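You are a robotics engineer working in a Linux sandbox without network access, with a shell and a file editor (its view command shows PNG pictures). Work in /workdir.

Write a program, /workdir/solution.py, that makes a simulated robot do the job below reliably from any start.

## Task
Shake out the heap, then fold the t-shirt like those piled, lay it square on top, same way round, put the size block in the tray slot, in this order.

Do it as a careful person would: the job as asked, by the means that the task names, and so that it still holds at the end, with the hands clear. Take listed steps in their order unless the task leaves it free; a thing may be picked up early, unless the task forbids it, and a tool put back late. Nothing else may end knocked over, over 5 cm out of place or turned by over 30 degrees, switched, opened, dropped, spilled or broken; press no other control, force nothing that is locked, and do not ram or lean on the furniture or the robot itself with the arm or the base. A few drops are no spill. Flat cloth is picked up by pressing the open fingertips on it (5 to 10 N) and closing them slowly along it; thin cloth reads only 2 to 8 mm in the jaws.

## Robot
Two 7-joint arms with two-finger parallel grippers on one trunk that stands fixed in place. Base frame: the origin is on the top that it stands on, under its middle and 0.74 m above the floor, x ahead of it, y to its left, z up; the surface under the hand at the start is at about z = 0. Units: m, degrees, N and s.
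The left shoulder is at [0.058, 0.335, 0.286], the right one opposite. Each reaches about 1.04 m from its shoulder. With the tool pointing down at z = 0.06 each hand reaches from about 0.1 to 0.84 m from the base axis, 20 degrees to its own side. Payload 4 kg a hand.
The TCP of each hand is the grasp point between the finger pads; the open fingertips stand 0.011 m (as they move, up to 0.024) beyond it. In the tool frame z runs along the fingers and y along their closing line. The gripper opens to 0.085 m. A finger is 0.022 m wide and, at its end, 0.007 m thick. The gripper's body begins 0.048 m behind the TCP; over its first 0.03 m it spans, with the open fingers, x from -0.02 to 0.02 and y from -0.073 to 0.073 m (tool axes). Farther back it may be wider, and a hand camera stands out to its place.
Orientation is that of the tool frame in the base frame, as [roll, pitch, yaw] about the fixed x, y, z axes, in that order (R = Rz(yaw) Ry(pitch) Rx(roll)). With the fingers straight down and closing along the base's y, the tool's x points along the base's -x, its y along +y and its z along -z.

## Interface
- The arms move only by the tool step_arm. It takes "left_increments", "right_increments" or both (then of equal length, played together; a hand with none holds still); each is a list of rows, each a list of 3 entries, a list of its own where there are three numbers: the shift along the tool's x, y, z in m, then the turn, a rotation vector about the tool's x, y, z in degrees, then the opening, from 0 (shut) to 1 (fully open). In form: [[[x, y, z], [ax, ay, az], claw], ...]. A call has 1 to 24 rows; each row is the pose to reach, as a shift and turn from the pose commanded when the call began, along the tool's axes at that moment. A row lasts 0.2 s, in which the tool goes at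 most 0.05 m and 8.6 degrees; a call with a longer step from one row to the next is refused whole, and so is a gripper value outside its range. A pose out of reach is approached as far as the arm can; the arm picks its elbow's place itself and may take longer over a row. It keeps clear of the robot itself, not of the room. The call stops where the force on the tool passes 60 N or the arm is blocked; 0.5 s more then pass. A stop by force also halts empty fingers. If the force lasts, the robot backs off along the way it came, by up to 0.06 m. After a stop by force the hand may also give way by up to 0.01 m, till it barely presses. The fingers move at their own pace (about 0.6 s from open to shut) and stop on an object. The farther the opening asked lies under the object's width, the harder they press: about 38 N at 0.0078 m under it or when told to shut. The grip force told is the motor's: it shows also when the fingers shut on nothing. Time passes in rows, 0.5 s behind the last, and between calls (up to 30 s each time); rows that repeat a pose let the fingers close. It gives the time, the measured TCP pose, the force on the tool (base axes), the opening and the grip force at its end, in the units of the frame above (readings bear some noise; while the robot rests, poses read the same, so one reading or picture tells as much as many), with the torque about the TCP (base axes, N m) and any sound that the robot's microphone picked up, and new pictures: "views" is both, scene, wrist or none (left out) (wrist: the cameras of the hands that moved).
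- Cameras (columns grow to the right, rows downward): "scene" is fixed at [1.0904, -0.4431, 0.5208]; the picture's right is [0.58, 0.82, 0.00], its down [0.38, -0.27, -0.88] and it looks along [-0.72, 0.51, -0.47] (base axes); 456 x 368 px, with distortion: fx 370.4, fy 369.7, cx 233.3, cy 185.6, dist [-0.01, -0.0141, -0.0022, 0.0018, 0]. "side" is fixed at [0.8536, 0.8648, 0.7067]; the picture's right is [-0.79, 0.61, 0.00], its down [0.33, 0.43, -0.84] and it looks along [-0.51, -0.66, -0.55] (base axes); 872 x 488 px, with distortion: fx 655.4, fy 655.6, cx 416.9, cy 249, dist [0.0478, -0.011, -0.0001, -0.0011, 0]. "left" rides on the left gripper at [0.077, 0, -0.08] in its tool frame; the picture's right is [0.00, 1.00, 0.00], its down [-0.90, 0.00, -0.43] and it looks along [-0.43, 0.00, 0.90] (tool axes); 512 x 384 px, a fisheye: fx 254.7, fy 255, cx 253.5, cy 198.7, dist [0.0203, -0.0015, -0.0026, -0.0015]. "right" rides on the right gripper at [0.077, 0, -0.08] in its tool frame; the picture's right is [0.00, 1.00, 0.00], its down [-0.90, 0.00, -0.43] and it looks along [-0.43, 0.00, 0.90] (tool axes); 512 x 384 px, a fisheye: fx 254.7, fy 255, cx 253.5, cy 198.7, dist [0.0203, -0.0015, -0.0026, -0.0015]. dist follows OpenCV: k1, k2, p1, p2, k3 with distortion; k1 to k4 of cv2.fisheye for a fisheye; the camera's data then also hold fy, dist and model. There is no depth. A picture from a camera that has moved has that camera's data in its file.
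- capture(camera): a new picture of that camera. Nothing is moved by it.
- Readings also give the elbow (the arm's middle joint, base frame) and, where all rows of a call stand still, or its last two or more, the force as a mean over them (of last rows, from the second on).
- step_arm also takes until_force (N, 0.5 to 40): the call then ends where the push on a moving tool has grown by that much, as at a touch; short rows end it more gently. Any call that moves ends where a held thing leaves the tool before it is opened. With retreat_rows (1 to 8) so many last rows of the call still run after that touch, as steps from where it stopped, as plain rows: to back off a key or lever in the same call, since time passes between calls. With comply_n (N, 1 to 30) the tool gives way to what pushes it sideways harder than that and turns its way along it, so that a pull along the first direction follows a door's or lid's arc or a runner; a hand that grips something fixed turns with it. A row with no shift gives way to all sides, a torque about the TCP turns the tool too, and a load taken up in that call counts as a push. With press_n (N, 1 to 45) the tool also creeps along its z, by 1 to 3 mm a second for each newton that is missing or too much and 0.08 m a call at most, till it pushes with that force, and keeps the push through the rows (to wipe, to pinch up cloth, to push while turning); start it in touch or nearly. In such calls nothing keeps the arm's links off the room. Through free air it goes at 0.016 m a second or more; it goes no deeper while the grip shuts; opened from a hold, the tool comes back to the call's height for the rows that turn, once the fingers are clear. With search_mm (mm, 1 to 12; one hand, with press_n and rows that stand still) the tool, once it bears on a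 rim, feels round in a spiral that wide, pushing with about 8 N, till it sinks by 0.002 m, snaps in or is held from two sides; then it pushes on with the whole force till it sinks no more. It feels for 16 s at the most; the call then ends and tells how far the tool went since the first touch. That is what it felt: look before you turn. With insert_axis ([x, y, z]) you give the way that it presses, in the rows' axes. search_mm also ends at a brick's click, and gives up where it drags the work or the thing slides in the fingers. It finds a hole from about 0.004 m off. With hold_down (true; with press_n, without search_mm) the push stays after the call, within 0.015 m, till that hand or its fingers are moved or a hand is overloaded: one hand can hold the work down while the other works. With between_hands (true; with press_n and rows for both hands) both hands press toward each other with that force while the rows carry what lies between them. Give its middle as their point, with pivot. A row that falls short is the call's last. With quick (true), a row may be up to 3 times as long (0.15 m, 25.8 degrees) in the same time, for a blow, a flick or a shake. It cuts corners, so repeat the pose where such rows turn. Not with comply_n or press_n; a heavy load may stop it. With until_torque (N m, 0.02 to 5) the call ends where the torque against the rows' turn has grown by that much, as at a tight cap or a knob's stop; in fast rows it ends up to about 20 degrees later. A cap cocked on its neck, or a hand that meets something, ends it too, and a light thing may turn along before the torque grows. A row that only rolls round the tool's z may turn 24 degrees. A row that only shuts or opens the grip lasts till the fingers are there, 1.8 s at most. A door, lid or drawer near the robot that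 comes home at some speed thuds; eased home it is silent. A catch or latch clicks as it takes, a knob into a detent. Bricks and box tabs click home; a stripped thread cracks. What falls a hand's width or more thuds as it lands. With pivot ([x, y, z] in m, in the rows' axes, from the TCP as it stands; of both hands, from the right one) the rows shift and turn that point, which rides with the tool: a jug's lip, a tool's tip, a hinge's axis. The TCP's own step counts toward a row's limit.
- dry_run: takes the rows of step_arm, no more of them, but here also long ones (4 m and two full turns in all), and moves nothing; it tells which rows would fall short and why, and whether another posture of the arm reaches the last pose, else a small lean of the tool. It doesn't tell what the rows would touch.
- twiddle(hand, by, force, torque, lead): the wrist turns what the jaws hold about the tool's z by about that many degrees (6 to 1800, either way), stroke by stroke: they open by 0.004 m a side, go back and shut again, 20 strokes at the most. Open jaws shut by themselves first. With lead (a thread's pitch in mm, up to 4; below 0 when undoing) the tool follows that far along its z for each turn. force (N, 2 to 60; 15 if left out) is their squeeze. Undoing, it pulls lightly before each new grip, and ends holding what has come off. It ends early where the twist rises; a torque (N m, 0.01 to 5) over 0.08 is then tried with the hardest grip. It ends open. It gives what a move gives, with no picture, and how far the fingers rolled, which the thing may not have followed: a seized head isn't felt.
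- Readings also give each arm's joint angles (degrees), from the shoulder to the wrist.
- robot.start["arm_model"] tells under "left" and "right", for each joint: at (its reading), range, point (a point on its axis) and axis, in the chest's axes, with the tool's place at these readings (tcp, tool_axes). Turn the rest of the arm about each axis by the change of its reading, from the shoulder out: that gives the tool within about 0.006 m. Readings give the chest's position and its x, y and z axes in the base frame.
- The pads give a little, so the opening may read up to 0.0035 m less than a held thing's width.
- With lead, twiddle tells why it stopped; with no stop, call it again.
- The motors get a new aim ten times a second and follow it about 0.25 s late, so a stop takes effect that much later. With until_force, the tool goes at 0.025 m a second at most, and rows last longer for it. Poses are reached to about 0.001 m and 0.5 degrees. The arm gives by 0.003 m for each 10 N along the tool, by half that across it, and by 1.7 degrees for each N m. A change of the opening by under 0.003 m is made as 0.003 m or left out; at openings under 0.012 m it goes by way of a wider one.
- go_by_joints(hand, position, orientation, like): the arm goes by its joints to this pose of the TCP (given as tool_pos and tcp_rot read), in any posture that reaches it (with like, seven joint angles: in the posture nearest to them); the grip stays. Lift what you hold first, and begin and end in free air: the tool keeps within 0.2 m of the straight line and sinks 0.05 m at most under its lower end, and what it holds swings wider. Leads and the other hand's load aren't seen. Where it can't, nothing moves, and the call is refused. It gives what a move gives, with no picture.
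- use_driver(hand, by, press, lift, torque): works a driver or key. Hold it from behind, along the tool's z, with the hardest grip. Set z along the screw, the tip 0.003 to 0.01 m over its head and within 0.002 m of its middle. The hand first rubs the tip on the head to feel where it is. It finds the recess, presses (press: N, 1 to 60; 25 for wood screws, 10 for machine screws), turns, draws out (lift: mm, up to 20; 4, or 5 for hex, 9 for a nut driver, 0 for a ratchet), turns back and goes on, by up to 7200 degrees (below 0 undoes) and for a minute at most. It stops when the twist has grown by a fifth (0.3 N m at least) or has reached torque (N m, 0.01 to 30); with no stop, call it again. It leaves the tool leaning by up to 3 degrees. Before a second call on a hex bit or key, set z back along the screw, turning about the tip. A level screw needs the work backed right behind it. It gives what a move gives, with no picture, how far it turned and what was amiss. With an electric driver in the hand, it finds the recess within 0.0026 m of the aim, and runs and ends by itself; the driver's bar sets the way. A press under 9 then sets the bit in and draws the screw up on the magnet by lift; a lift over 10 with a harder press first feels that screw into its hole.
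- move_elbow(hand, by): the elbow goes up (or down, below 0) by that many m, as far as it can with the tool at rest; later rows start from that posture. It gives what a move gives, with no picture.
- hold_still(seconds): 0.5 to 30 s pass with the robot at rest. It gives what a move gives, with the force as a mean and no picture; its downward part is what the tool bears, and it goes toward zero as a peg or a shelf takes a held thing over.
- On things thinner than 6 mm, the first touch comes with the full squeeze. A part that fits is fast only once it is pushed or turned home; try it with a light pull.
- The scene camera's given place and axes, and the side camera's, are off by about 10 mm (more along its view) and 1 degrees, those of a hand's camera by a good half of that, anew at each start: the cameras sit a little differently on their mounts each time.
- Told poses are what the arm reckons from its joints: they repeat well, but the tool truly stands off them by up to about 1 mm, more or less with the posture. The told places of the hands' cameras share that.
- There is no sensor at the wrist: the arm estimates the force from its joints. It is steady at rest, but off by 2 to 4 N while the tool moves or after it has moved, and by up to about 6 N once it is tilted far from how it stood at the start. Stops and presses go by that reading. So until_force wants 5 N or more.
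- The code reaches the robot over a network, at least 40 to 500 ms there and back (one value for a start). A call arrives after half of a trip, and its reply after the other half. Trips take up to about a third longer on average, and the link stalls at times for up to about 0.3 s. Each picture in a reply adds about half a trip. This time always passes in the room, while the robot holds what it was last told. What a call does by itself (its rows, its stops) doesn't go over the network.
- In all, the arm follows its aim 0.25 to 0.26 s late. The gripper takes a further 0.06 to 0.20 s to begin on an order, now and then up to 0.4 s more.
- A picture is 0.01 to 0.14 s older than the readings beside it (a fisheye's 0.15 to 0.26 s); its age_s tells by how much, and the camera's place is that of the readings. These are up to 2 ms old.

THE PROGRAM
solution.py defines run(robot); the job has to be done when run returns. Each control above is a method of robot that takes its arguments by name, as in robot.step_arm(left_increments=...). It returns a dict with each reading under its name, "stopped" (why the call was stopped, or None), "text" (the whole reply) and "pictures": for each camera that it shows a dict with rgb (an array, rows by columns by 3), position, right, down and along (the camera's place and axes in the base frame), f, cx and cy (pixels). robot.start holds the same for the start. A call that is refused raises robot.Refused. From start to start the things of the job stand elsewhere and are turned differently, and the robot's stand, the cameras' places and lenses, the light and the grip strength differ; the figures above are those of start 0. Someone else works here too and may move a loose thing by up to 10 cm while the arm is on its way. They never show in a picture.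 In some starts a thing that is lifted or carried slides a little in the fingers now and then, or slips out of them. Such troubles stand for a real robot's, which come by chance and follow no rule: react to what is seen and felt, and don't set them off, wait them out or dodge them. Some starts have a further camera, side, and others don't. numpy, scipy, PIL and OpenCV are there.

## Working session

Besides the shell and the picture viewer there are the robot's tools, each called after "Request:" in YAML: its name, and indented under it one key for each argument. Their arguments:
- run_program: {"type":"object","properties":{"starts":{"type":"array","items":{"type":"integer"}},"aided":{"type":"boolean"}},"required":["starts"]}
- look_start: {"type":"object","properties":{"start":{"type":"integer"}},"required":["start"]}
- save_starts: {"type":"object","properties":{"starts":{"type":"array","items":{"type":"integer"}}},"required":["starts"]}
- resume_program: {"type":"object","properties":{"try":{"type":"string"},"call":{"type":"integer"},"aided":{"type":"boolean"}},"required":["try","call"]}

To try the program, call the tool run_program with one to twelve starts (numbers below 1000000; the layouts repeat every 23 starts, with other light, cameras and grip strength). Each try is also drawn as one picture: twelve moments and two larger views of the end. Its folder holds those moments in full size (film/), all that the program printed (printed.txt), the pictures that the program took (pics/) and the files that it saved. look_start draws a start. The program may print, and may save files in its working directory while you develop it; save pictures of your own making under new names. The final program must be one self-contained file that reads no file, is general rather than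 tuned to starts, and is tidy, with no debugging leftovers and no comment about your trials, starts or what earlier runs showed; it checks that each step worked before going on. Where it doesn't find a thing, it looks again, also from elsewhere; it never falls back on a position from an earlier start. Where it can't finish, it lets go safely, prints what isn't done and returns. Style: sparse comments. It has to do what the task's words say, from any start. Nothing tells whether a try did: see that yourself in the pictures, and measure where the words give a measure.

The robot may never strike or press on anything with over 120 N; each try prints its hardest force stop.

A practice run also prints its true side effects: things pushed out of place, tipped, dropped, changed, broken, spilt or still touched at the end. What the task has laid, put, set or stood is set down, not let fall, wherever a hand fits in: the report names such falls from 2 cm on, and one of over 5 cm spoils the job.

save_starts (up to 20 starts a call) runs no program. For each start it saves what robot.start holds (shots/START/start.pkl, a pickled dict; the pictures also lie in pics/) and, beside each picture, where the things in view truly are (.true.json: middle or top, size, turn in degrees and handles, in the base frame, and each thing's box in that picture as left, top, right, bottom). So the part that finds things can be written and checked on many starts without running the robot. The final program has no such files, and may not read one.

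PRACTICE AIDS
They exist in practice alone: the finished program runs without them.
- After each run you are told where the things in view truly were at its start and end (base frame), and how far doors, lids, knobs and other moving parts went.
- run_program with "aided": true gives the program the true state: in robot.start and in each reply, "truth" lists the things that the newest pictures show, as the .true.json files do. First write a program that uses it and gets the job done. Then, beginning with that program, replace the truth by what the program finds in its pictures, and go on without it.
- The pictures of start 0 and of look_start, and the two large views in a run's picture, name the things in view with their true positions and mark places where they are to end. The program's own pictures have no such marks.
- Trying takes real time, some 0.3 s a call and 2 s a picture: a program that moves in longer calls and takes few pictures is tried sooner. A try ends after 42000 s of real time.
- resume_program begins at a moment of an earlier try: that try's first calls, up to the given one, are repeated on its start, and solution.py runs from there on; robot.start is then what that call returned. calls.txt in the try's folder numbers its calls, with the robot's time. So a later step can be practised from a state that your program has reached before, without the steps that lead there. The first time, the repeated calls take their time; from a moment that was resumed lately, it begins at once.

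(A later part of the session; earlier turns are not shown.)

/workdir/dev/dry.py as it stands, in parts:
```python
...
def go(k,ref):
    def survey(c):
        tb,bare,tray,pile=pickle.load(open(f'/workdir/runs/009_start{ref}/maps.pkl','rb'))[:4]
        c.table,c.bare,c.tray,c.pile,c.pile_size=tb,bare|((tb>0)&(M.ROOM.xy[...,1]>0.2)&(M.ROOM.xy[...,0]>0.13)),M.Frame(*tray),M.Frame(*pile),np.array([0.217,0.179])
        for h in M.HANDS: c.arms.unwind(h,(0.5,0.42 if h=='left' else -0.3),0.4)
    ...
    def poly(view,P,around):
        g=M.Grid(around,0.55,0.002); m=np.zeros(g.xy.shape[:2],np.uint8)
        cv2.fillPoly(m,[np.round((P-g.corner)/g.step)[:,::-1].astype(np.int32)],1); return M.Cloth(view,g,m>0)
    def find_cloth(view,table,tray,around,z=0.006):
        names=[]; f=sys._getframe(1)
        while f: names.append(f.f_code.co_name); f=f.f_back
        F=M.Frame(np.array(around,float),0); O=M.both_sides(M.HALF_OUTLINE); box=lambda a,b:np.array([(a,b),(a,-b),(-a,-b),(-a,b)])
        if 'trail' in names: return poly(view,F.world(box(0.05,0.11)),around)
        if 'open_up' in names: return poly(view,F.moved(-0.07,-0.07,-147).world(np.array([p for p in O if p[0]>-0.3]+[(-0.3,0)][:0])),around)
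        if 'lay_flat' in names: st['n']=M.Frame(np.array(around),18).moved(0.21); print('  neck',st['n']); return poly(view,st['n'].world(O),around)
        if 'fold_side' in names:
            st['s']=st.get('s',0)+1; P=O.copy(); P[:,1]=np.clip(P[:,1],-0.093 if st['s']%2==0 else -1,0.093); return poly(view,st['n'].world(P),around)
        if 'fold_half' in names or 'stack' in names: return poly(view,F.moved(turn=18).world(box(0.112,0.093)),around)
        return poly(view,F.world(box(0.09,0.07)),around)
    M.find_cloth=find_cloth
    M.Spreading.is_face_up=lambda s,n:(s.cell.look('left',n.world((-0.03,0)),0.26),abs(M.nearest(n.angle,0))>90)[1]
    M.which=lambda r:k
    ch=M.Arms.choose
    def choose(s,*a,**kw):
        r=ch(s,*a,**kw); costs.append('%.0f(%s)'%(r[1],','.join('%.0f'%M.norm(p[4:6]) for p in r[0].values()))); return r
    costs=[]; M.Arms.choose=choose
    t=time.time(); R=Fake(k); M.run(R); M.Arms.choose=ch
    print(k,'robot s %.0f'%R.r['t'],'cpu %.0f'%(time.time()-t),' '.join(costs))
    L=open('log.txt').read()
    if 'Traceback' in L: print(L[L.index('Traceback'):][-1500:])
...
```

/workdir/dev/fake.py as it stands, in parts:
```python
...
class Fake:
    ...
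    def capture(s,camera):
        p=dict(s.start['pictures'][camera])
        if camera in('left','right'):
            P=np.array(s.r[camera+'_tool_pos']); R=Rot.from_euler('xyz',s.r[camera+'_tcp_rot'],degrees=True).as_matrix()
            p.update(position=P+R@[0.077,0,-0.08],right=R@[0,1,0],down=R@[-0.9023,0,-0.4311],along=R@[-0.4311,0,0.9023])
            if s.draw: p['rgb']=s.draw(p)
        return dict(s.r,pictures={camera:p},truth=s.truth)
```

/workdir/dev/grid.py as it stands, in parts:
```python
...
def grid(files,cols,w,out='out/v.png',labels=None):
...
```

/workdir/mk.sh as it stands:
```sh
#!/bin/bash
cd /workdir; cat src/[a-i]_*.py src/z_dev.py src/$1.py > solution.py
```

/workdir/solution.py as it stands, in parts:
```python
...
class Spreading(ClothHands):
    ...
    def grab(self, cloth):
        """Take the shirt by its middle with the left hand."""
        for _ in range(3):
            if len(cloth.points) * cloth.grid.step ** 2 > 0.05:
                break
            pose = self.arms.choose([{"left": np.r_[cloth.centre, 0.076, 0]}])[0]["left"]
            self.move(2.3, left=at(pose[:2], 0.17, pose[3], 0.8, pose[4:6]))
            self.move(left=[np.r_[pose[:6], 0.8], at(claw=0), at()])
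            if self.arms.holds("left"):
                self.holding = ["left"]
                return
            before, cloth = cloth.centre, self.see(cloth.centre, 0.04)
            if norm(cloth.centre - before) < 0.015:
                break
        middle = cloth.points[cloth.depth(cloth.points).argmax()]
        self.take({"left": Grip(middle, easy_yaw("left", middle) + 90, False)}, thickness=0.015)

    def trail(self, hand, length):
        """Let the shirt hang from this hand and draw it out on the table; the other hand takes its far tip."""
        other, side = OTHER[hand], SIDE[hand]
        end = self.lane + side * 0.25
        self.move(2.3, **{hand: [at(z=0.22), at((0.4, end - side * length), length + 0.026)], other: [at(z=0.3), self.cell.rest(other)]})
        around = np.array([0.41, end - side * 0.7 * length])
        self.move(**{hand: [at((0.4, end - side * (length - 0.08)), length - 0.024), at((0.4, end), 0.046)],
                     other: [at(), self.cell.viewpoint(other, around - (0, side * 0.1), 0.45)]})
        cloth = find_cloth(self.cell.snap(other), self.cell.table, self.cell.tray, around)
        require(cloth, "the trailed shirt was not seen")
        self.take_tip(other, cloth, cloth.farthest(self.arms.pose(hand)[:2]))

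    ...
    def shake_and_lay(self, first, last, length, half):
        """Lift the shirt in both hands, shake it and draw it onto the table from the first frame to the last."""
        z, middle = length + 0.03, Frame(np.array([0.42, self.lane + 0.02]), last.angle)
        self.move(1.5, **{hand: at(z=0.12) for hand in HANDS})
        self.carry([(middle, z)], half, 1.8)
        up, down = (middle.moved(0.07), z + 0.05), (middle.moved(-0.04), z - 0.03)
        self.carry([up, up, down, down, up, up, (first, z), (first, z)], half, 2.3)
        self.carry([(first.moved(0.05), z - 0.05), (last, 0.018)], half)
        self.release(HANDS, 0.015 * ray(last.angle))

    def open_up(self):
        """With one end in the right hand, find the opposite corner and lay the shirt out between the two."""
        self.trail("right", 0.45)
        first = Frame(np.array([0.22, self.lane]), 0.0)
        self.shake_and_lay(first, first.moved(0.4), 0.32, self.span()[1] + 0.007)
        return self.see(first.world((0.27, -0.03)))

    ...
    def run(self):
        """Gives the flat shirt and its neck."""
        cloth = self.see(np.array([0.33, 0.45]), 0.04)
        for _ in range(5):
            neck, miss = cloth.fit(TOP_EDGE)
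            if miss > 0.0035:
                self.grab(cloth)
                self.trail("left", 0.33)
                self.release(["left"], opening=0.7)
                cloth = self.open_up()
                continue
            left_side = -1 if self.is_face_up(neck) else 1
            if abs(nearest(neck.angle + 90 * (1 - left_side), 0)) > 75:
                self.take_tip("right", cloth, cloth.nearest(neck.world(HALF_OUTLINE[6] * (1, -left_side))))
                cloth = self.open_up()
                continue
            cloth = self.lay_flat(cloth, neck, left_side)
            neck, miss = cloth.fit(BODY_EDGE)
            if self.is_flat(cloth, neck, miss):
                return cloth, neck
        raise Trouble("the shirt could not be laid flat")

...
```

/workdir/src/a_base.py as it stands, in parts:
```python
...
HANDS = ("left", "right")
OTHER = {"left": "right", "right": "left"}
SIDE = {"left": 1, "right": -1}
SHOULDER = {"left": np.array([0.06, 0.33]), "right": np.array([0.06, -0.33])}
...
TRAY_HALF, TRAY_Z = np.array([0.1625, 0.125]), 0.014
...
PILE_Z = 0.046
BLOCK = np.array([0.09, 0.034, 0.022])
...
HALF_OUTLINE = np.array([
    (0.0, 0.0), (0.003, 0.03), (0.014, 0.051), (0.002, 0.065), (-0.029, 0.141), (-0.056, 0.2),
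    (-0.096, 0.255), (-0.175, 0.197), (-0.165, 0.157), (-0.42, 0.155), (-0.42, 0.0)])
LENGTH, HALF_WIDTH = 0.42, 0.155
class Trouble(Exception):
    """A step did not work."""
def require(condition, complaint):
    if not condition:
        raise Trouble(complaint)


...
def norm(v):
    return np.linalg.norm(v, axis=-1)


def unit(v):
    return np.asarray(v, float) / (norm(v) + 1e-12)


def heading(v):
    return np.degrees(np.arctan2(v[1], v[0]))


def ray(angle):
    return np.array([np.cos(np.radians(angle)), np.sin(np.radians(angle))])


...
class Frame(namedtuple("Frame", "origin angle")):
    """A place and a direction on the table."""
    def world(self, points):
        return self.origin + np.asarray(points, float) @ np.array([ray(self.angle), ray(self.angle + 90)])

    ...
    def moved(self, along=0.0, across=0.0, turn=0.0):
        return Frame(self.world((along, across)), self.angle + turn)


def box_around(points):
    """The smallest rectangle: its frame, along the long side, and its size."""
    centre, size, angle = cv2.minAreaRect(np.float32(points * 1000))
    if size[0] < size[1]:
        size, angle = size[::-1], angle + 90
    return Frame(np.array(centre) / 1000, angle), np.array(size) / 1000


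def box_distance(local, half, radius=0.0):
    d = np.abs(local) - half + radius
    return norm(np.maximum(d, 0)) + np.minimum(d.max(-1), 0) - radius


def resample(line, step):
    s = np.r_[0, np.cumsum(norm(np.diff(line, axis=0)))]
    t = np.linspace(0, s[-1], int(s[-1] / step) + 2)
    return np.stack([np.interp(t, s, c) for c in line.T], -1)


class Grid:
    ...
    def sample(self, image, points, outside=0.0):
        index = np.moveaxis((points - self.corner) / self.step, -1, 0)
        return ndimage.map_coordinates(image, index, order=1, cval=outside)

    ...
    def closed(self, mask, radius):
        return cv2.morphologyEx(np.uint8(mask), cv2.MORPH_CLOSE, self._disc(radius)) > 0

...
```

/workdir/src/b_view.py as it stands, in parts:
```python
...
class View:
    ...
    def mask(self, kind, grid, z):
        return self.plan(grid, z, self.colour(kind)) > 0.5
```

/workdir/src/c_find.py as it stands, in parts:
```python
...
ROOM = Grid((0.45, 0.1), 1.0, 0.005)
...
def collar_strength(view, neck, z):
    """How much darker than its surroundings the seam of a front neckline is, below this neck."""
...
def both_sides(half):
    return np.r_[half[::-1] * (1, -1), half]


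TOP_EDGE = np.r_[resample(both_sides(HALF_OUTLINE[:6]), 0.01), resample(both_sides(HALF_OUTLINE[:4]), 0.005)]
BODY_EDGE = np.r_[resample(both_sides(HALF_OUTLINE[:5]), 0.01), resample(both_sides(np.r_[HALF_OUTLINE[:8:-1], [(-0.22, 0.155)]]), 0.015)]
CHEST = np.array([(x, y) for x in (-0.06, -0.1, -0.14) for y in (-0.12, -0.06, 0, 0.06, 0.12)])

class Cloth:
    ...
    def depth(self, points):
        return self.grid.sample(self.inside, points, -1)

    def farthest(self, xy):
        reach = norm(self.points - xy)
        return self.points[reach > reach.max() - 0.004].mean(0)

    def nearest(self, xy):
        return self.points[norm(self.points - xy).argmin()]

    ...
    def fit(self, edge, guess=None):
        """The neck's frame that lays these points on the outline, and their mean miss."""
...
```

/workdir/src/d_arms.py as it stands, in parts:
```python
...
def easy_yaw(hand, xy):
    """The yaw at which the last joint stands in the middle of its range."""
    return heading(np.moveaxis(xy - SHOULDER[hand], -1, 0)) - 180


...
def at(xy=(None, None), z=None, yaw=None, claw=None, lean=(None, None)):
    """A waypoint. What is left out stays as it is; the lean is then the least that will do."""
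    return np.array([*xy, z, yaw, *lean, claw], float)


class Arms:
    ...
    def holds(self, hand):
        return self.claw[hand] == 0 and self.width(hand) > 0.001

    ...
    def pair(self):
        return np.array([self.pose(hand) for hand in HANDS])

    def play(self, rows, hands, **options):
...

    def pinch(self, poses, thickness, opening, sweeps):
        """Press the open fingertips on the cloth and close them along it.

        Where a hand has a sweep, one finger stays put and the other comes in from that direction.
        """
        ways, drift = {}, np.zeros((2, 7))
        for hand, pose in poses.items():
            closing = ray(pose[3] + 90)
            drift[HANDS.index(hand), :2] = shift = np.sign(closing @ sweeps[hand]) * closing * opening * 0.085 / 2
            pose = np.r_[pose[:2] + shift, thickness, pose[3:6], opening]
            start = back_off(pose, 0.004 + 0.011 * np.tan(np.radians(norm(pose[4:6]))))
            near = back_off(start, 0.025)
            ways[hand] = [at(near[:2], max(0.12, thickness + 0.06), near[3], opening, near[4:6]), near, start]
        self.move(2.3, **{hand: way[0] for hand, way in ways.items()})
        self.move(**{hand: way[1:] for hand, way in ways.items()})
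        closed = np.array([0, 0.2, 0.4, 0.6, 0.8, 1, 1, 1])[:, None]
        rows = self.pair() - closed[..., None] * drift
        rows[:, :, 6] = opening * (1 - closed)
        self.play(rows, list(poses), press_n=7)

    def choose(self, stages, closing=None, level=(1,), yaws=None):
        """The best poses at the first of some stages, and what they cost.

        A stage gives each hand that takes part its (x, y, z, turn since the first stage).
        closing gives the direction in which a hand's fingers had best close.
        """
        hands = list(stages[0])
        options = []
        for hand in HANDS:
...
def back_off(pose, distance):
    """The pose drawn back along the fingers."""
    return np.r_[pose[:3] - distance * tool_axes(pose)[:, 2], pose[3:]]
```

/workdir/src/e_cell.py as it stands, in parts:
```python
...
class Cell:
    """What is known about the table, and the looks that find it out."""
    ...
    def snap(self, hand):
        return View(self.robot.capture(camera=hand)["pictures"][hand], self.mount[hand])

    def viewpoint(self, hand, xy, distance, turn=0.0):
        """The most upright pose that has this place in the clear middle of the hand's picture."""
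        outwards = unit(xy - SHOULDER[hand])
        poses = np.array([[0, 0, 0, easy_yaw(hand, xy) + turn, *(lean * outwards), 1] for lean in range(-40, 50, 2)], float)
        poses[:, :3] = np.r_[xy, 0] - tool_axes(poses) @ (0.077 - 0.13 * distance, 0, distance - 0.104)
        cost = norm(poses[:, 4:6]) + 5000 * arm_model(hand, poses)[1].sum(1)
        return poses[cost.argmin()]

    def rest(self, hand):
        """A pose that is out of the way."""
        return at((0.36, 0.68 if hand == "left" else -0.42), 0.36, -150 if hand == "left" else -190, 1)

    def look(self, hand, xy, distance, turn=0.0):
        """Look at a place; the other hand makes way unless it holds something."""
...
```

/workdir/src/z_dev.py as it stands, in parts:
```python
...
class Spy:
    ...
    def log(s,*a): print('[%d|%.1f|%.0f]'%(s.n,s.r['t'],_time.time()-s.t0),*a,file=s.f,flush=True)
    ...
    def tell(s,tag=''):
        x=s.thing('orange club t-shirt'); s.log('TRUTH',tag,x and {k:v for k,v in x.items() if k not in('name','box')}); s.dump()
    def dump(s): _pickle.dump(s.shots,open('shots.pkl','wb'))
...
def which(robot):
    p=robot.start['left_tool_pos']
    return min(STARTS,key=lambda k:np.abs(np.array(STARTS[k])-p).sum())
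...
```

View /workdir/out/v.png

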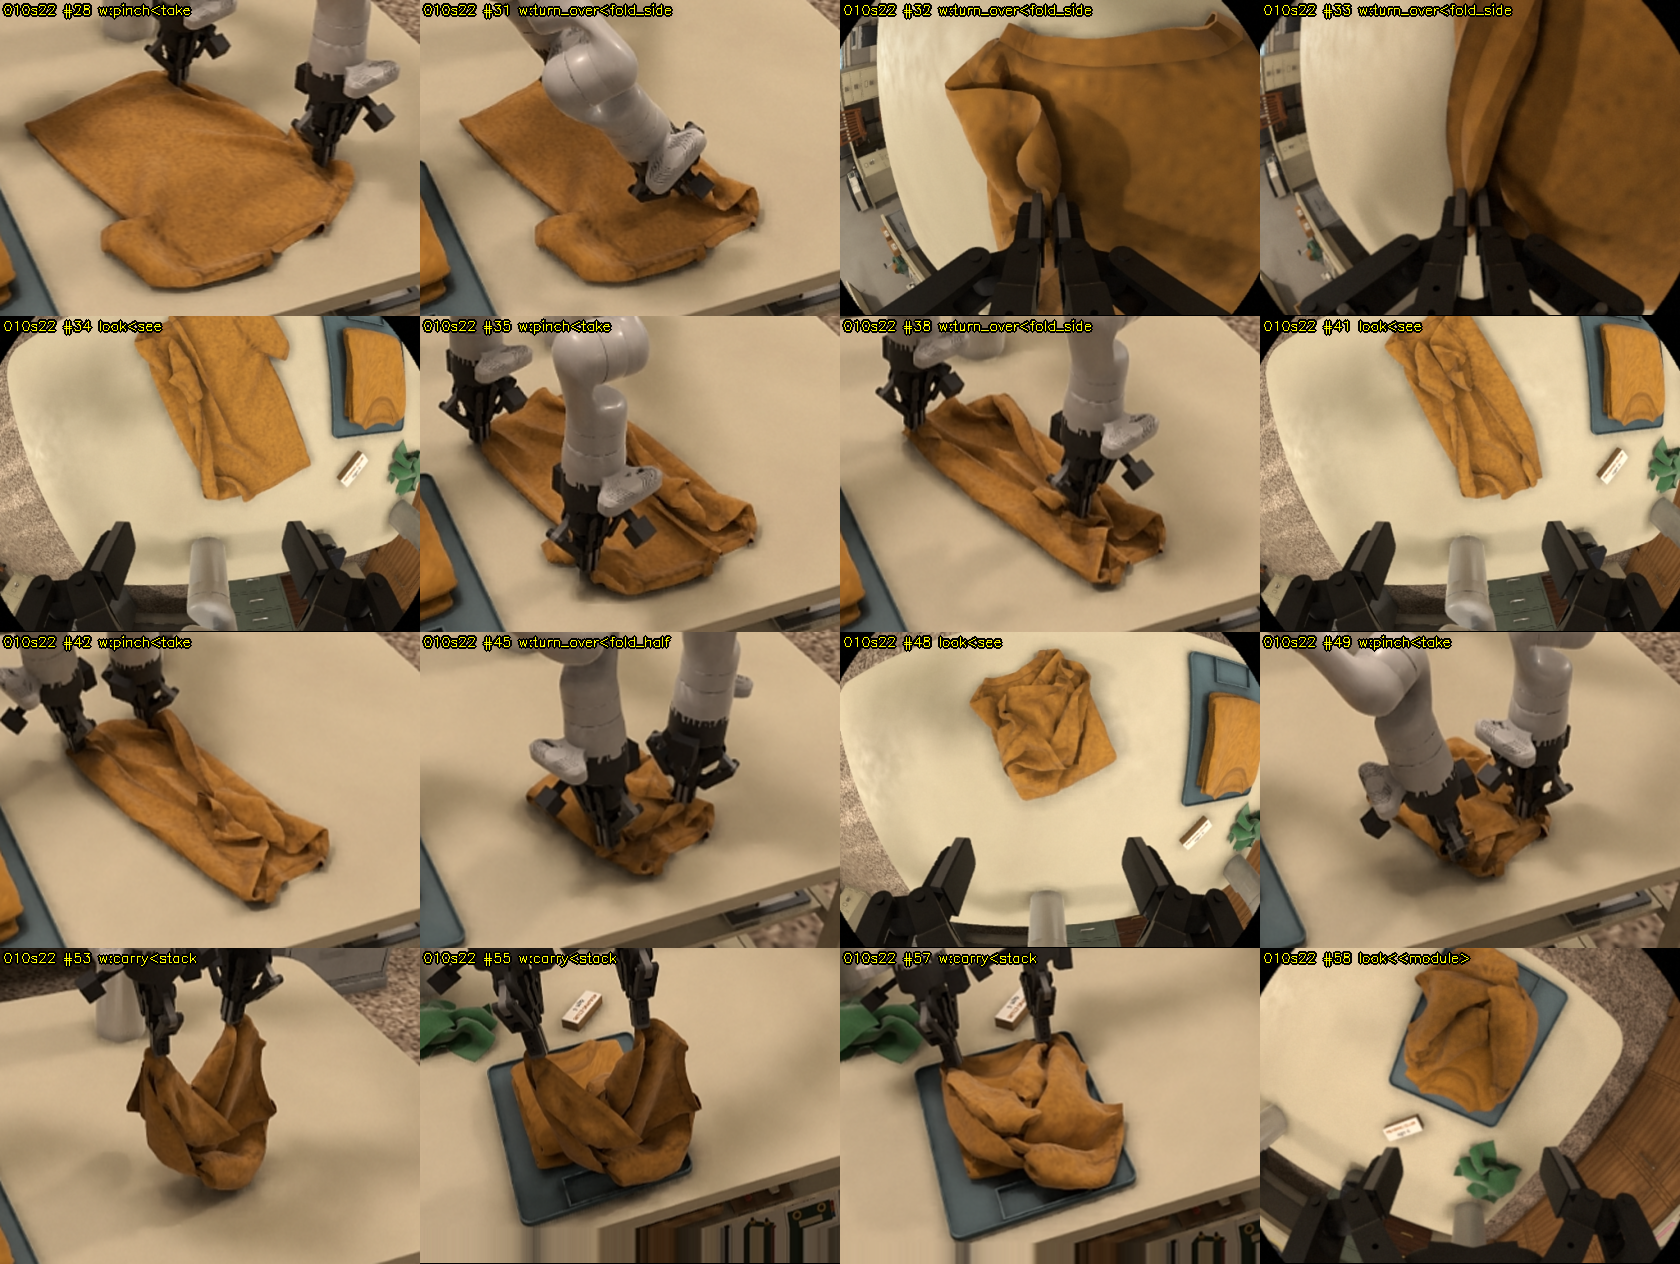

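```bash
cd /workdir; cp -r src dev/src_010; python - <<'E'
p='/workdir/src/d_arms.py'; s=open(p).read()
old=s[s.index('    def pinch'):s.index('    def choose')]
new='''    def pinch(self, poses, opening, press):
        """Press the open fingertips on the cloth and close them along it."""
        ways = {}
        for hand, pose in poses.items():
            start = back_off(np.r_[pose[:6], opening], 0.002 + 0.011 * np.tan(np.radians(norm(pose[4:6]))))
            near = back_off(start, 0.035)
            ways[hand] = [at(near[:2], pose[2] + 0.11, near[3], opening, near[4:6]), near, start]
        self.move(2.3, **{hand: way[:2] for hand, way in ways.items()})
        self.move(**{hand: way[2] for hand, way in ways.items()})
        rows = np.tile(self.pair(), (9, 1, 1))
        rows[:, :, 6] = opening * np.array([1, 1, 1, 1, 0.75, 0.5, 0.25, 0, 0])[:, None]
        self.play(rows, list(poses), press_n=press)

'''
open(p,'w').write(s.replace(old,new))
p='/workdir/src/c_find.py'; s=open(p).read()
s=s.replace('''BODY_EDGE = np.r_[resample(both_sides(HALF_OUTLINE[:5]), 0.01), resample(both_sides(np.r_[HALF_OUTLINE[:8:-1], [(-0.22, 0.155)]]), 0.015)]
''','''NECK_EDGE = resample(both_sides(np.r_[HALF_OUTLINE[:4], [(-0.004, 0.08)]]), 0.004)
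HEM_EDGE = resample(both_sides(np.r_[HALF_OUTLINE[:8:-1], [(-0.25, HALF_WIDTH)]]), 0.015)
''')
s=s.replace('for y in (-0.12, -0.06, 0, 0.06, 0.12)]','for y in (-0.06, 0, 0.06)]')
open(p,'w').write(s)
E
cat > src/f_handling.py <<'E'


# ---------------------------------------------------------------- handling cloth

class ClothHands:
    def __init__(self, cell):
        self.cell, self.arms = cell, cell.arms
        self.holding = []

    def see(self, xy, z=0.006, distance=0.55):
        """The shirt, from above."""
        cell = self.cell
        places = [(0.42, 0.35), (0.42, 0.0), (0.42, 0.65)]
        for _ in range(5):
            view = cell.look("left", xy + 0.07 * distance * unit(xy - SHOULDER["left"]), distance)
            cloth = find_cloth(view, cell.table, cell.tray, xy, z)
            if cloth and norm(cloth.centre - xy) < 0.11:
                return cloth
            if not cloth and not places:
                break
            xy = cloth.centre if cloth else np.array(places.pop(0))
        raise Trouble("the shirt was not found")

    def find_room(self, cloth, outline, wish):
        """The frame near the wished one in which this outline has the table to itself."""
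        cell = self.cell
        free = ROOM.closed(cell.bare | cloth.view.mask("table", ROOM, 0.0) | (cloth.depth(ROOM.xy) > -0.015), 0.01)
        free &= (cell.table > 0) & (box_distance(cell.tray.local(ROOM.xy), TRAY_HALF) > 0)
        if cell.block:
            free &= box_distance(cell.block.local(ROOM.xy), BLOCK[:2] / 2) > 0.01
        room, outline = ROOM.depth(free), resample(outline, 0.02)

        def cost(frame):
            tight = max(0.03 - ROOM.sample(room, frame.world(outline), -1).min(), 0)
            return 15 * tight + norm((frame.origin - wish.origin) * (2, 1)) + abs(frame.angle - wish.angle) / 200

        return min((Frame(wish.origin + (x, y), wish.angle + turn) for x in np.arange(-0.05, 0.08, 0.01)
                    for y in np.arange(-0.045, 0.35, 0.015) for turn in (-10, 0, 10)), key=cost)

    def move(self, pace=1.0, **ways):
        require(self.arms.move(pace, **ways), "an arm was stopped")
        require(all(map(self.arms.holds, self.holding)), "the shirt slipped from the fingers")

    def take(self, grips, stops=(), z=0.004, opening=0.5, press=7):
        """Pinch the cloth at these frames, closing along their x, with the wrists turned to suit the stops to come."""
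        for hand in set(HANDS) - set(grips) - set(self.holding):
            if norm(self.arms.pose(hand)[:2] - grips[OTHER[hand]].origin) < 0.45:
                self.move(2.3, **{hand: self.cell.rest(hand)})
        stages = [{hand: np.r_[grip.origin, z, 0] for hand, grip in grips.items()}]
        for frame, height in stops:
            line = grips["left"].origin - grips["right"].origin
            turn = nearest(frame.angle + 90 - heading(line), 0)
            stages.append({hand: np.r_[frame.world((0, SIDE[hand] * norm(line) / 2)), height, turn] for hand in HANDS})
        poses, _ = self.arms.choose(stages, {hand: grip.angle for hand, grip in grips.items()})
        self.arms.pinch(poses, opening, press)
        self.holding += list(grips)
        require(all(map(self.arms.holds, self.holding)), "the pinch caught no cloth")

    def release(self, hands, onwards=(0.0, 0.0), opening=0.4):
        """Open, brush on a little so that the pinched cloth falls flat, and rise."""
        self.holding = [hand for hand in self.holding if hand not in hands]
        ways = {}
        for hand in hands:
            pose = self.arms.pose(hand)
            brushed = np.r_[pose[:2] + onwards, pose[2] + 0.003, pose[3:6], opening]
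            clear = back_off(brushed, 0.045)
            ways[hand] = [at(claw=opening), at(), brushed, clear, at(z=max(clear[2], 0.135), lean=pose[4:6])]
        self.arms.move(**ways)

    def span(self):
        """The frame midway between the hands, with the left one on its left, and half their distance."""
        left, right = self.arms.pair()[:, :2]
        return Frame((left + right) / 2, heading(left - right) - 90), norm(left - right) / 2

    def carry(self, stops, half, pace=1.0, lean=0.0):
        """Take both hands through these (frame, height), half to each side of the frame; they end with this lean."""
        start = self.span()[0].angle
        self.move(pace, **{hand: [at(frame.world((0, SIDE[hand] * half)), z, self.arms.pose(hand)[3] + nearest(frame.angle - start, 0),
                                     lean=lean * (k == len(stops) - 1) * ray(frame.angle)) for k, (frame, z) in enumerate(stops)]
                           for hand in HANDS})
E
cat > src/g_shirt.py <<'E'


# ---------------------------------------------------------------- shaking the shirt out

class Spreading(ClothHands):
    """From a heap to the shirt lying flat on its back."""

    HOLD, HOLD_ACROSS, STRETCH = 0.11, True, 0.006

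    def __init__(self, cell):
        super().__init__(cell)
        corners = cell.tray.world(TRAY_HALF * [(1, 1), (1, -1), (-1, 1), (-1, -1)])
        self.lane = max(corners[:, 1].max() + 0.27, 0.0)

    def grab(self, cloth):
        """Take the shirt by its middle with the left hand."""
        for _ in range(3):
            if len(cloth.points) * cloth.grid.step ** 2 > 0.05:
                break
            pose = self.arms.choose([{"left": np.r_[cloth.centre, 0.076, 0]}])[0]["left"]
            self.move(2.3, left=at(pose[:2], 0.17, pose[3], 0.8, pose[4:6]))
            self.arms.move(left=[np.r_[pose[:6], 0.8], at(claw=0), at()])
            if self.arms.holds("left"):
                self.holding = ["left"]
                return
            before, cloth = cloth.centre, self.see(cloth.centre, 0.04)
            if norm(cloth.centre - before) < 0.015:
                break
        middle = cloth.points[cloth.depth(cloth.points).argmax()]
        self.take({"left": Frame(middle, easy_yaw("left", middle) + 90)}, z=0.006)

    def trail(self, hand, length):
        """Let the shirt hang from this hand and draw it out on the table; the other hand takes its far tip."""
        other, side = OTHER[hand], SIDE[hand]
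        end = self.lane + side * 0.25
        self.move(2.3, **{hand: [at(z=0.22), at((0.4, end - side * length), length + 0.026)], other: [at(z=0.3), self.cell.rest(other)]})
        around = np.array([0.41, end - side * 0.7 * length])
        self.move(**{hand: [at((0.4, end - side * (length - 0.08)), length - 0.024), at((0.4, end), 0.046)],
                     other: [at(), self.cell.viewpoint(other, around - (0, side * 0.1), 0.45)]})
        cloth = find_cloth(self.cell.snap(other), self.cell.table, self.cell.tray, around)
        require(cloth, "the trailed shirt was not seen")
        self.take_tip(other, cloth, cloth.farthest(self.arms.pose(hand)[:2]))

    def take_tip(self, hand, cloth, tip):
        inwards = cloth.inwards(tip)
        self.take({hand: Frame(tip + 0.018 * inwards, heading(inwards) + 90)})

    def shake_and_lay(self, first, last, length, half):
        """Lift the shirt in both hands, shake it and draw it onto the table from the first frame to the last."""
        z, middle = length + 0.03, Frame(np.array([0.42, self.lane + 0.02]), last.angle)
        way = np.sign(first.local(last.origin)[0])
        up, down = (middle.moved(0.07), z + 0.05), (middle.moved(-0.04), z - 0.03)
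        self.carry([(self.span()[0], 0.12), (middle, z)], half, 1.8)
        self.carry([up, up, down, down, up, up, (first, z), (first, z)], half, 2.3)
        self.carry([(first.moved(way * 0.05), z - 0.05), (last, 0.018)], half)
        self.release(HANDS, way * 0.015 * ray(last.angle))

    def open_up(self):
        """With one end in the right hand, find the opposite corner and lay the shirt out between the two."""
        self.trail("right", 0.45)
        first = Frame(np.array([0.22, self.lane]), 0.0)
        self.shake_and_lay(first, first.moved(0.4), 0.32, self.span()[1] + 0.007)
        return self.see(first.world((0.27, -0.03)))

    def is_face_up(self, neck):
        view = self.cell.look("left", neck.world((-0.03, 0)), 0.26)
        return collar_strength(view, neck, 0.004) > 0.008

    def lay_flat(self, cloth, neck, left_side):
        """Take the shirt by its shoulders, shake it and lay it on its back, the collar towards the robot."""
        hold = np.array([np.interp(self.HOLD, *HALF_OUTLINE[3:7].T[::-1]) - 0.019, self.HOLD])
        grips = {hand: neck.moved(*hold * (1, SIDE[hand] * left_side), SIDE[hand] * left_side * 22 + 90 * (not self.HOLD_ACROSS)) for hand in HANDS}
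        goal = self.find_room(cloth, (both_sides(HALF_OUTLINE) + (LENGTH / 2, 0)) * (-1, 0.9), Frame(np.array([0.44, 0.05]), 18))
        first, last, length = goal.moved(LENGTH / 2 + 0.04), goal.moved(-LENGTH / 2 - hold[0]), LENGTH + hold[0]
        self.take(grips, [(first, length), (last, 0.02)])
        self.shake_and_lay(first, last, length, hold[1] + self.STRETCH)
        return self.see(goal.origin), goal.moved(-LENGTH / 2, 0, 180)

    def run(self):
        """Gives the flat shirt and its neck."""
        cloth = self.see(np.array([0.38, 0.47]), 0.04)
        for _ in range(5):
            neck, miss = cloth.fit(TOP_EDGE)
            if miss > 0.0035:
                self.grab(cloth)
                self.trail("left", 0.33)
                self.release(["left"], opening=0.7)
                cloth = self.open_up()
                continue
            left_side = -1 if self.is_face_up(neck) else 1
            if abs(nearest(neck.angle + 90 * (1 - left_side), 0)) > 75:
                self.take_tip("right", cloth, cloth.nearest(neck.world(HALF_OUTLINE[6] * (1, -left_side))))
                cloth = self.open_up()
                continue
            cloth, neck = self.lay_flat(cloth, neck, left_side)
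            neck, miss = cloth.fit(np.r_[NECK_EDGE, HEM_EDGE], neck)
            if self.is_flat(cloth, neck, miss):
                return cloth, neck
        raise Trouble("the shirt could not be laid flat")

    def is_flat(self, cloth, neck, miss):
        return miss < 0.006 and self.is_face_up(neck)


# ---------------------------------------------------------------- folding and stacking

class Folding(ClothHands):
    WIDTH, FOLDED = 0.186, 0.217
    IN_PADS = 0.017  # so much of a pinched crease is between the fingers

    def fold_sides(self, cloth, neck, opening=0.5, press=7, low=0.1, drag=0.03, apex=0.16, lean=0.0, shift=0.0):
        """Lift the shirt along one side's crease, so that this side hangs behind the front.

        Laid down one way and then back, the front comes to lie over both sides. Gives the strip and its neck.
        """
        half, hem = self.WIDTH / 2, cloth.fit(HEM_EDGE, neck)[0]
        neck = cloth.fit(NECK_EDGE, neck)[0]
        grips = {"right": neck.moved(-0.027, half, 90), "left": hem.moved(0.018 - LENGTH, half, 90)}
        turn = -half - self.WIDTH + self.IN_PADS + low + shift
        outline = both_sides(np.array([(0.11, 0), (0.11, 0.22), (min(turn, -0.12), 0.22), (min(turn, -0.12), 0)]))
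        goal = self.find_room(cloth, outline, Frame(np.array([0.46, 0.0]), -60))
        down = [(goal.moved(turn + 0.37 - low + drag), 0.37), (goal.moved(turn), low)]
        back = [(goal.moved(-half), apex), (goal.moved(half - 0.015), 0.02)]
        self.take(grips, down + back[1:], 0.004, opening, press)
        start, reach = self.span()
        reach += 0.003
        self.carry([(start, 0.12), down[0]], reach, 1.5)
        self.carry([(down[0][0], z) for z in (0.42, 0.42, 0.36, 0.36, 0.42, 0.42, 0.37, 0.37, 0.37, 0.37, 0.37)], reach, 2)
        self.carry(down[1:], reach, 0.7)
        self.carry(back[:1], reach, 0.7)
        self.carry(back[1:], reach, 0.6, -lean)
        self.release(HANDS, 0.02 * ray(goal.angle), 0.3)
        strip, neck = self.see(goal.origin, 0.008, 0.48), goal.moved(0, -reach - 0.024, -90)
        return strip, strip.fit(NECK_EDGE, neck)[0]

    def stack(self, strip, neck, opening=0.5, press=7, drag=0.02, lean=0.0, inset=0.025):
        """Lift the strip across its middle, which folds it in half, and draw it onto the pile."""
        box, size = box_around(strip.points)
        along = Frame(neck.origin, nearest(box.angle, neck.angle, 180) + 180).moved(self.FOLDED)
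        local = along.local(strip.points)
        across = local[np.abs(local[:, 0]) < 0.015, 1]
        grips = {"left": along.moved(0, across.max() - inset), "right": along.moved(0, across.min() + inset)}
        last = self.cell.pile.moved(-0.112 + 0.012, 0, 180)
        length = self.FOLDED - self.IN_PADS + 0.014
        first, z = last.moved(-length - drag), PILE_Z + length + 0.02
        self.take(grips, [(first, z), (last, PILE_Z + 0.025)], 0.006, opening, press)
        start, half = self.span()
        self.carry([(start, 0.1), (start, z)], half + 0.002, 0.8)
        self.carry([(first, z)] * 3, half + 0.002)
        self.carry([(first.moved(0.02), z - 0.025), (last, PILE_Z + 0.025)], half + 0.002, 0.6, -lean)
        self.release(HANDS, 0.02 * ray(last.angle), 0.35)
E
cat > src/x3.py <<'E'

# hold, across | opening, press, low, drag, apex, lean | opening, press, drag, lean, inset
VAR={0:((0.11,1),(0.5,7,0.16,0.0,0.165,0),(0.5,7,0.02,0,0.025)),
     1:((0.11,0),(0.5,10,0.10,0.02,0.16,0),(0.7,10,0.02,0,0.025)),
     2:((0.125,1),(0.5,7,0.03,0.03,0.16,0),(0.5,10,0.05,25,0.025)),
     5:((0.125,0),(0.7,7,0.03,0.03,0.12,0),(0.7,7,0.0,0,0.035)),
     7:((0.10,1),(0.5,10,0.10,0.0,0.12,25),(0.5,10,0.02,0,0.018)),
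     9:((0.11,1),(0.4,10,0.14,0.02,0.15,25),(0.7,10,0.05,0,0.025)),
     12:((0.10,0),(0.5,7,0.03,0.03,0.14,25),(0.6,7,0.05,0,0.025)),
     15:((0.125,1),(0.7,10,0.10,0.02,0.14,0),(0.5,7,0.0,25,0.035)),
     17:((0.11,0),(0.4,7,0.06,0.03,0.16,25),(0.85,10,0.02,25,0.025)),
     19:((0.135,1),(0.5,10,0.16,0.02,0.165,25),(0.5,10,0.02,0,0.025)),
     22:((0.11,1),(0.5,7,0.10,0.02,0.14,0),(0.4,10,0.05,0,0.018)),
     13:((0.125,0),(0.6,10,0.06,0.0,0.14,0),(0.7,7,0.02,0,0.035))}
def watch(tag,kw):
    if 'press_n' in kw: return ('side',) if len(kw)>2 else ()
    if tag.startswith('carry<fold_sides'): return ('side','scene')
    if tag.startswith('carry<shake') and kw.get('quick') and len(kw['left_increments'])>9: return ('side',)
    if tag.startswith('carry<stack'): return ('scene','side')
    return ()
def run(robot):
    k=which(robot); spy=Spy(robot); cell=Cell(spy); A=spy.arms=cell.arms; spy.watch=watch; spy.limit=7800
    hold,sides,st=VAR[k]
    try:
        cell.survey(); spy.log('tray',cell.tray,'pile',cell.pile,cell.pile_size,'block',cell.block,'mount',cell.mount['right']*1000,cell.mount['left']*1000)
        _pickle.dump((cell.table,cell.bare,tuple(cell.tray),tuple(cell.pile),cell.mount),open('maps.pkl','wb'))
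        S=Spreading(cell); S.HOLD,S.HOLD_ACROSS=hold
        def flat(cloth,neck,miss):
            spy.tell('flat'); spy.log('neck',neck,miss); return miss<0.012
        S.is_flat=flat
        for _ in range(3):
            try: cloth,neck=S.run(); break
            except Trouble as e: spy.log('TROUBLE',e); print(e); S.release(HANDS)
        F=Folding(cell)
        strip,neck=F.fold_sides(cloth,neck,*sides); spy.tell('strip'); spy.log('strip',neck,box_around(strip.points))
        F.stack(strip,neck,*st)
        cell.look('right',cell.pile.origin,0.4); spy.capture(camera='scene'); spy.capture(camera='side'); spy.tell('stacked'); print('done')
    except Exception:
        spy.log(_tb.format_exc()); print('EXC')
    spy.dump()
E
python - <<'E'
p='/workdir/dev/dry.py'; s=open(p).read()
a=s.index("        if 'lay_flat' in names"); b=s.index("        return poly(view,F.world(box(0.09,0.07)),around)")
s=s[:a]+'''        if 'lay_flat' in names: return poly(view,st['room'].moved(-0.21,0,180).world(O),around)
        if 'fold_sides' in names:
            P=O.copy(); P[:,1]=np.clip(P[:,1],-0.093,0.093); return poly(view,st['room'].moved(0,-0.215,-90).world(P),around)
'''+s[b:]
s=s.replace("    M.which=lambda r:k\n","""    M.which=lambda r:k
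    if not hasattr(M,'FR'): M.FR=M.ClothHands.find_room
    def fr(s,*a): st['room']=M.FR(s,*a); costs.append('[%.2f %.2f %.0f]'%(*st['room'].origin,st['room'].angle)); return st['room']
    M.ClothHands.find_room=fr
""")
s=s.replace("runs/009_start{ref}","runs/010_start{ref}")
open(p,'w').write(s)
E
./mk.sh x3; python dev/dry.py 0 1 2 5 7 9 12 13 15 17 19 22 | grep -v -e neck -e done
```

```text
0 robot s 100 cpu 4 0(0) 0(0) 1(0) [0.40 0.17 18] 4(0,0) [0.46 0.12 -60] 2(0,0) 3(1,1)
1 robot s 101 cpu 3 0(0) 0(0) 1(0) [0.44 0.24 18] 5(0,0) [0.45 0.16 -60] 33(0,0) 2(4,4)
2 robot s 104 cpu 2 0(0) 0(0) 1(0) [0.39 0.18 18] 4(0,0) [0.46 0.14 -60] 1(0,0) 3(4,4)
5 robot s 103 cpu 3 0(0) 0(0) 1(0) [0.44 0.26 18] 3(0,0) [0.43 0.16 -60] 4(0,0) 3(1,1)
7 robot s 101 cpu 2 0(0) 0(0) 0(0) [0.42 0.05 18] 3(0,0) [0.42 0.00 -60] 1(0,0) 2(1,1)
9 robot s 102 cpu 3 0(0) 0(0) 0(0) [0.47 0.15 18] 7(0,0) [0.51 0.15 -60] 1(0,0) 3(5,3)
12 robot s 102 cpu 2 0(0) 0(0) 0(0) [0.44 0.05 18] 2(0,0) [0.46 0.00 -60] 1(0,0) 4(4,4)
13 robot s 101 cpu 2 0(0) 0(0) 1(0) [0.44 0.07 18] 1(0,0) [0.46 0.00 -60] 1(0,0) 4(4,8)
15 robot s 102 cpu 2 0(0) 0(0) 1(0) [0.45 0.12 18] 3(0,0) [0.50 0.10 -60] 1(0,0) 4(8,4)
17 robot s 103 cpu 3 0(0) 0(0) 1(0) [0.39 0.18 18] 2(0,0) [0.44 0.14 -60] 2(0,0) 3(4,4)
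19 robot s 102 cpu 3 0(0) 0(0) 1(0) [0.45 0.12 18] 3(0,0) [0.50 0.10 -60] 1(0,0) 3(5,3)
22 robot s 102 cpu 3 0(0) 0(0) 0(0) [0.40 0.29 18] 7(0,0) [0.41 0.23 -60] 8(0,0) 2(1,1)
```

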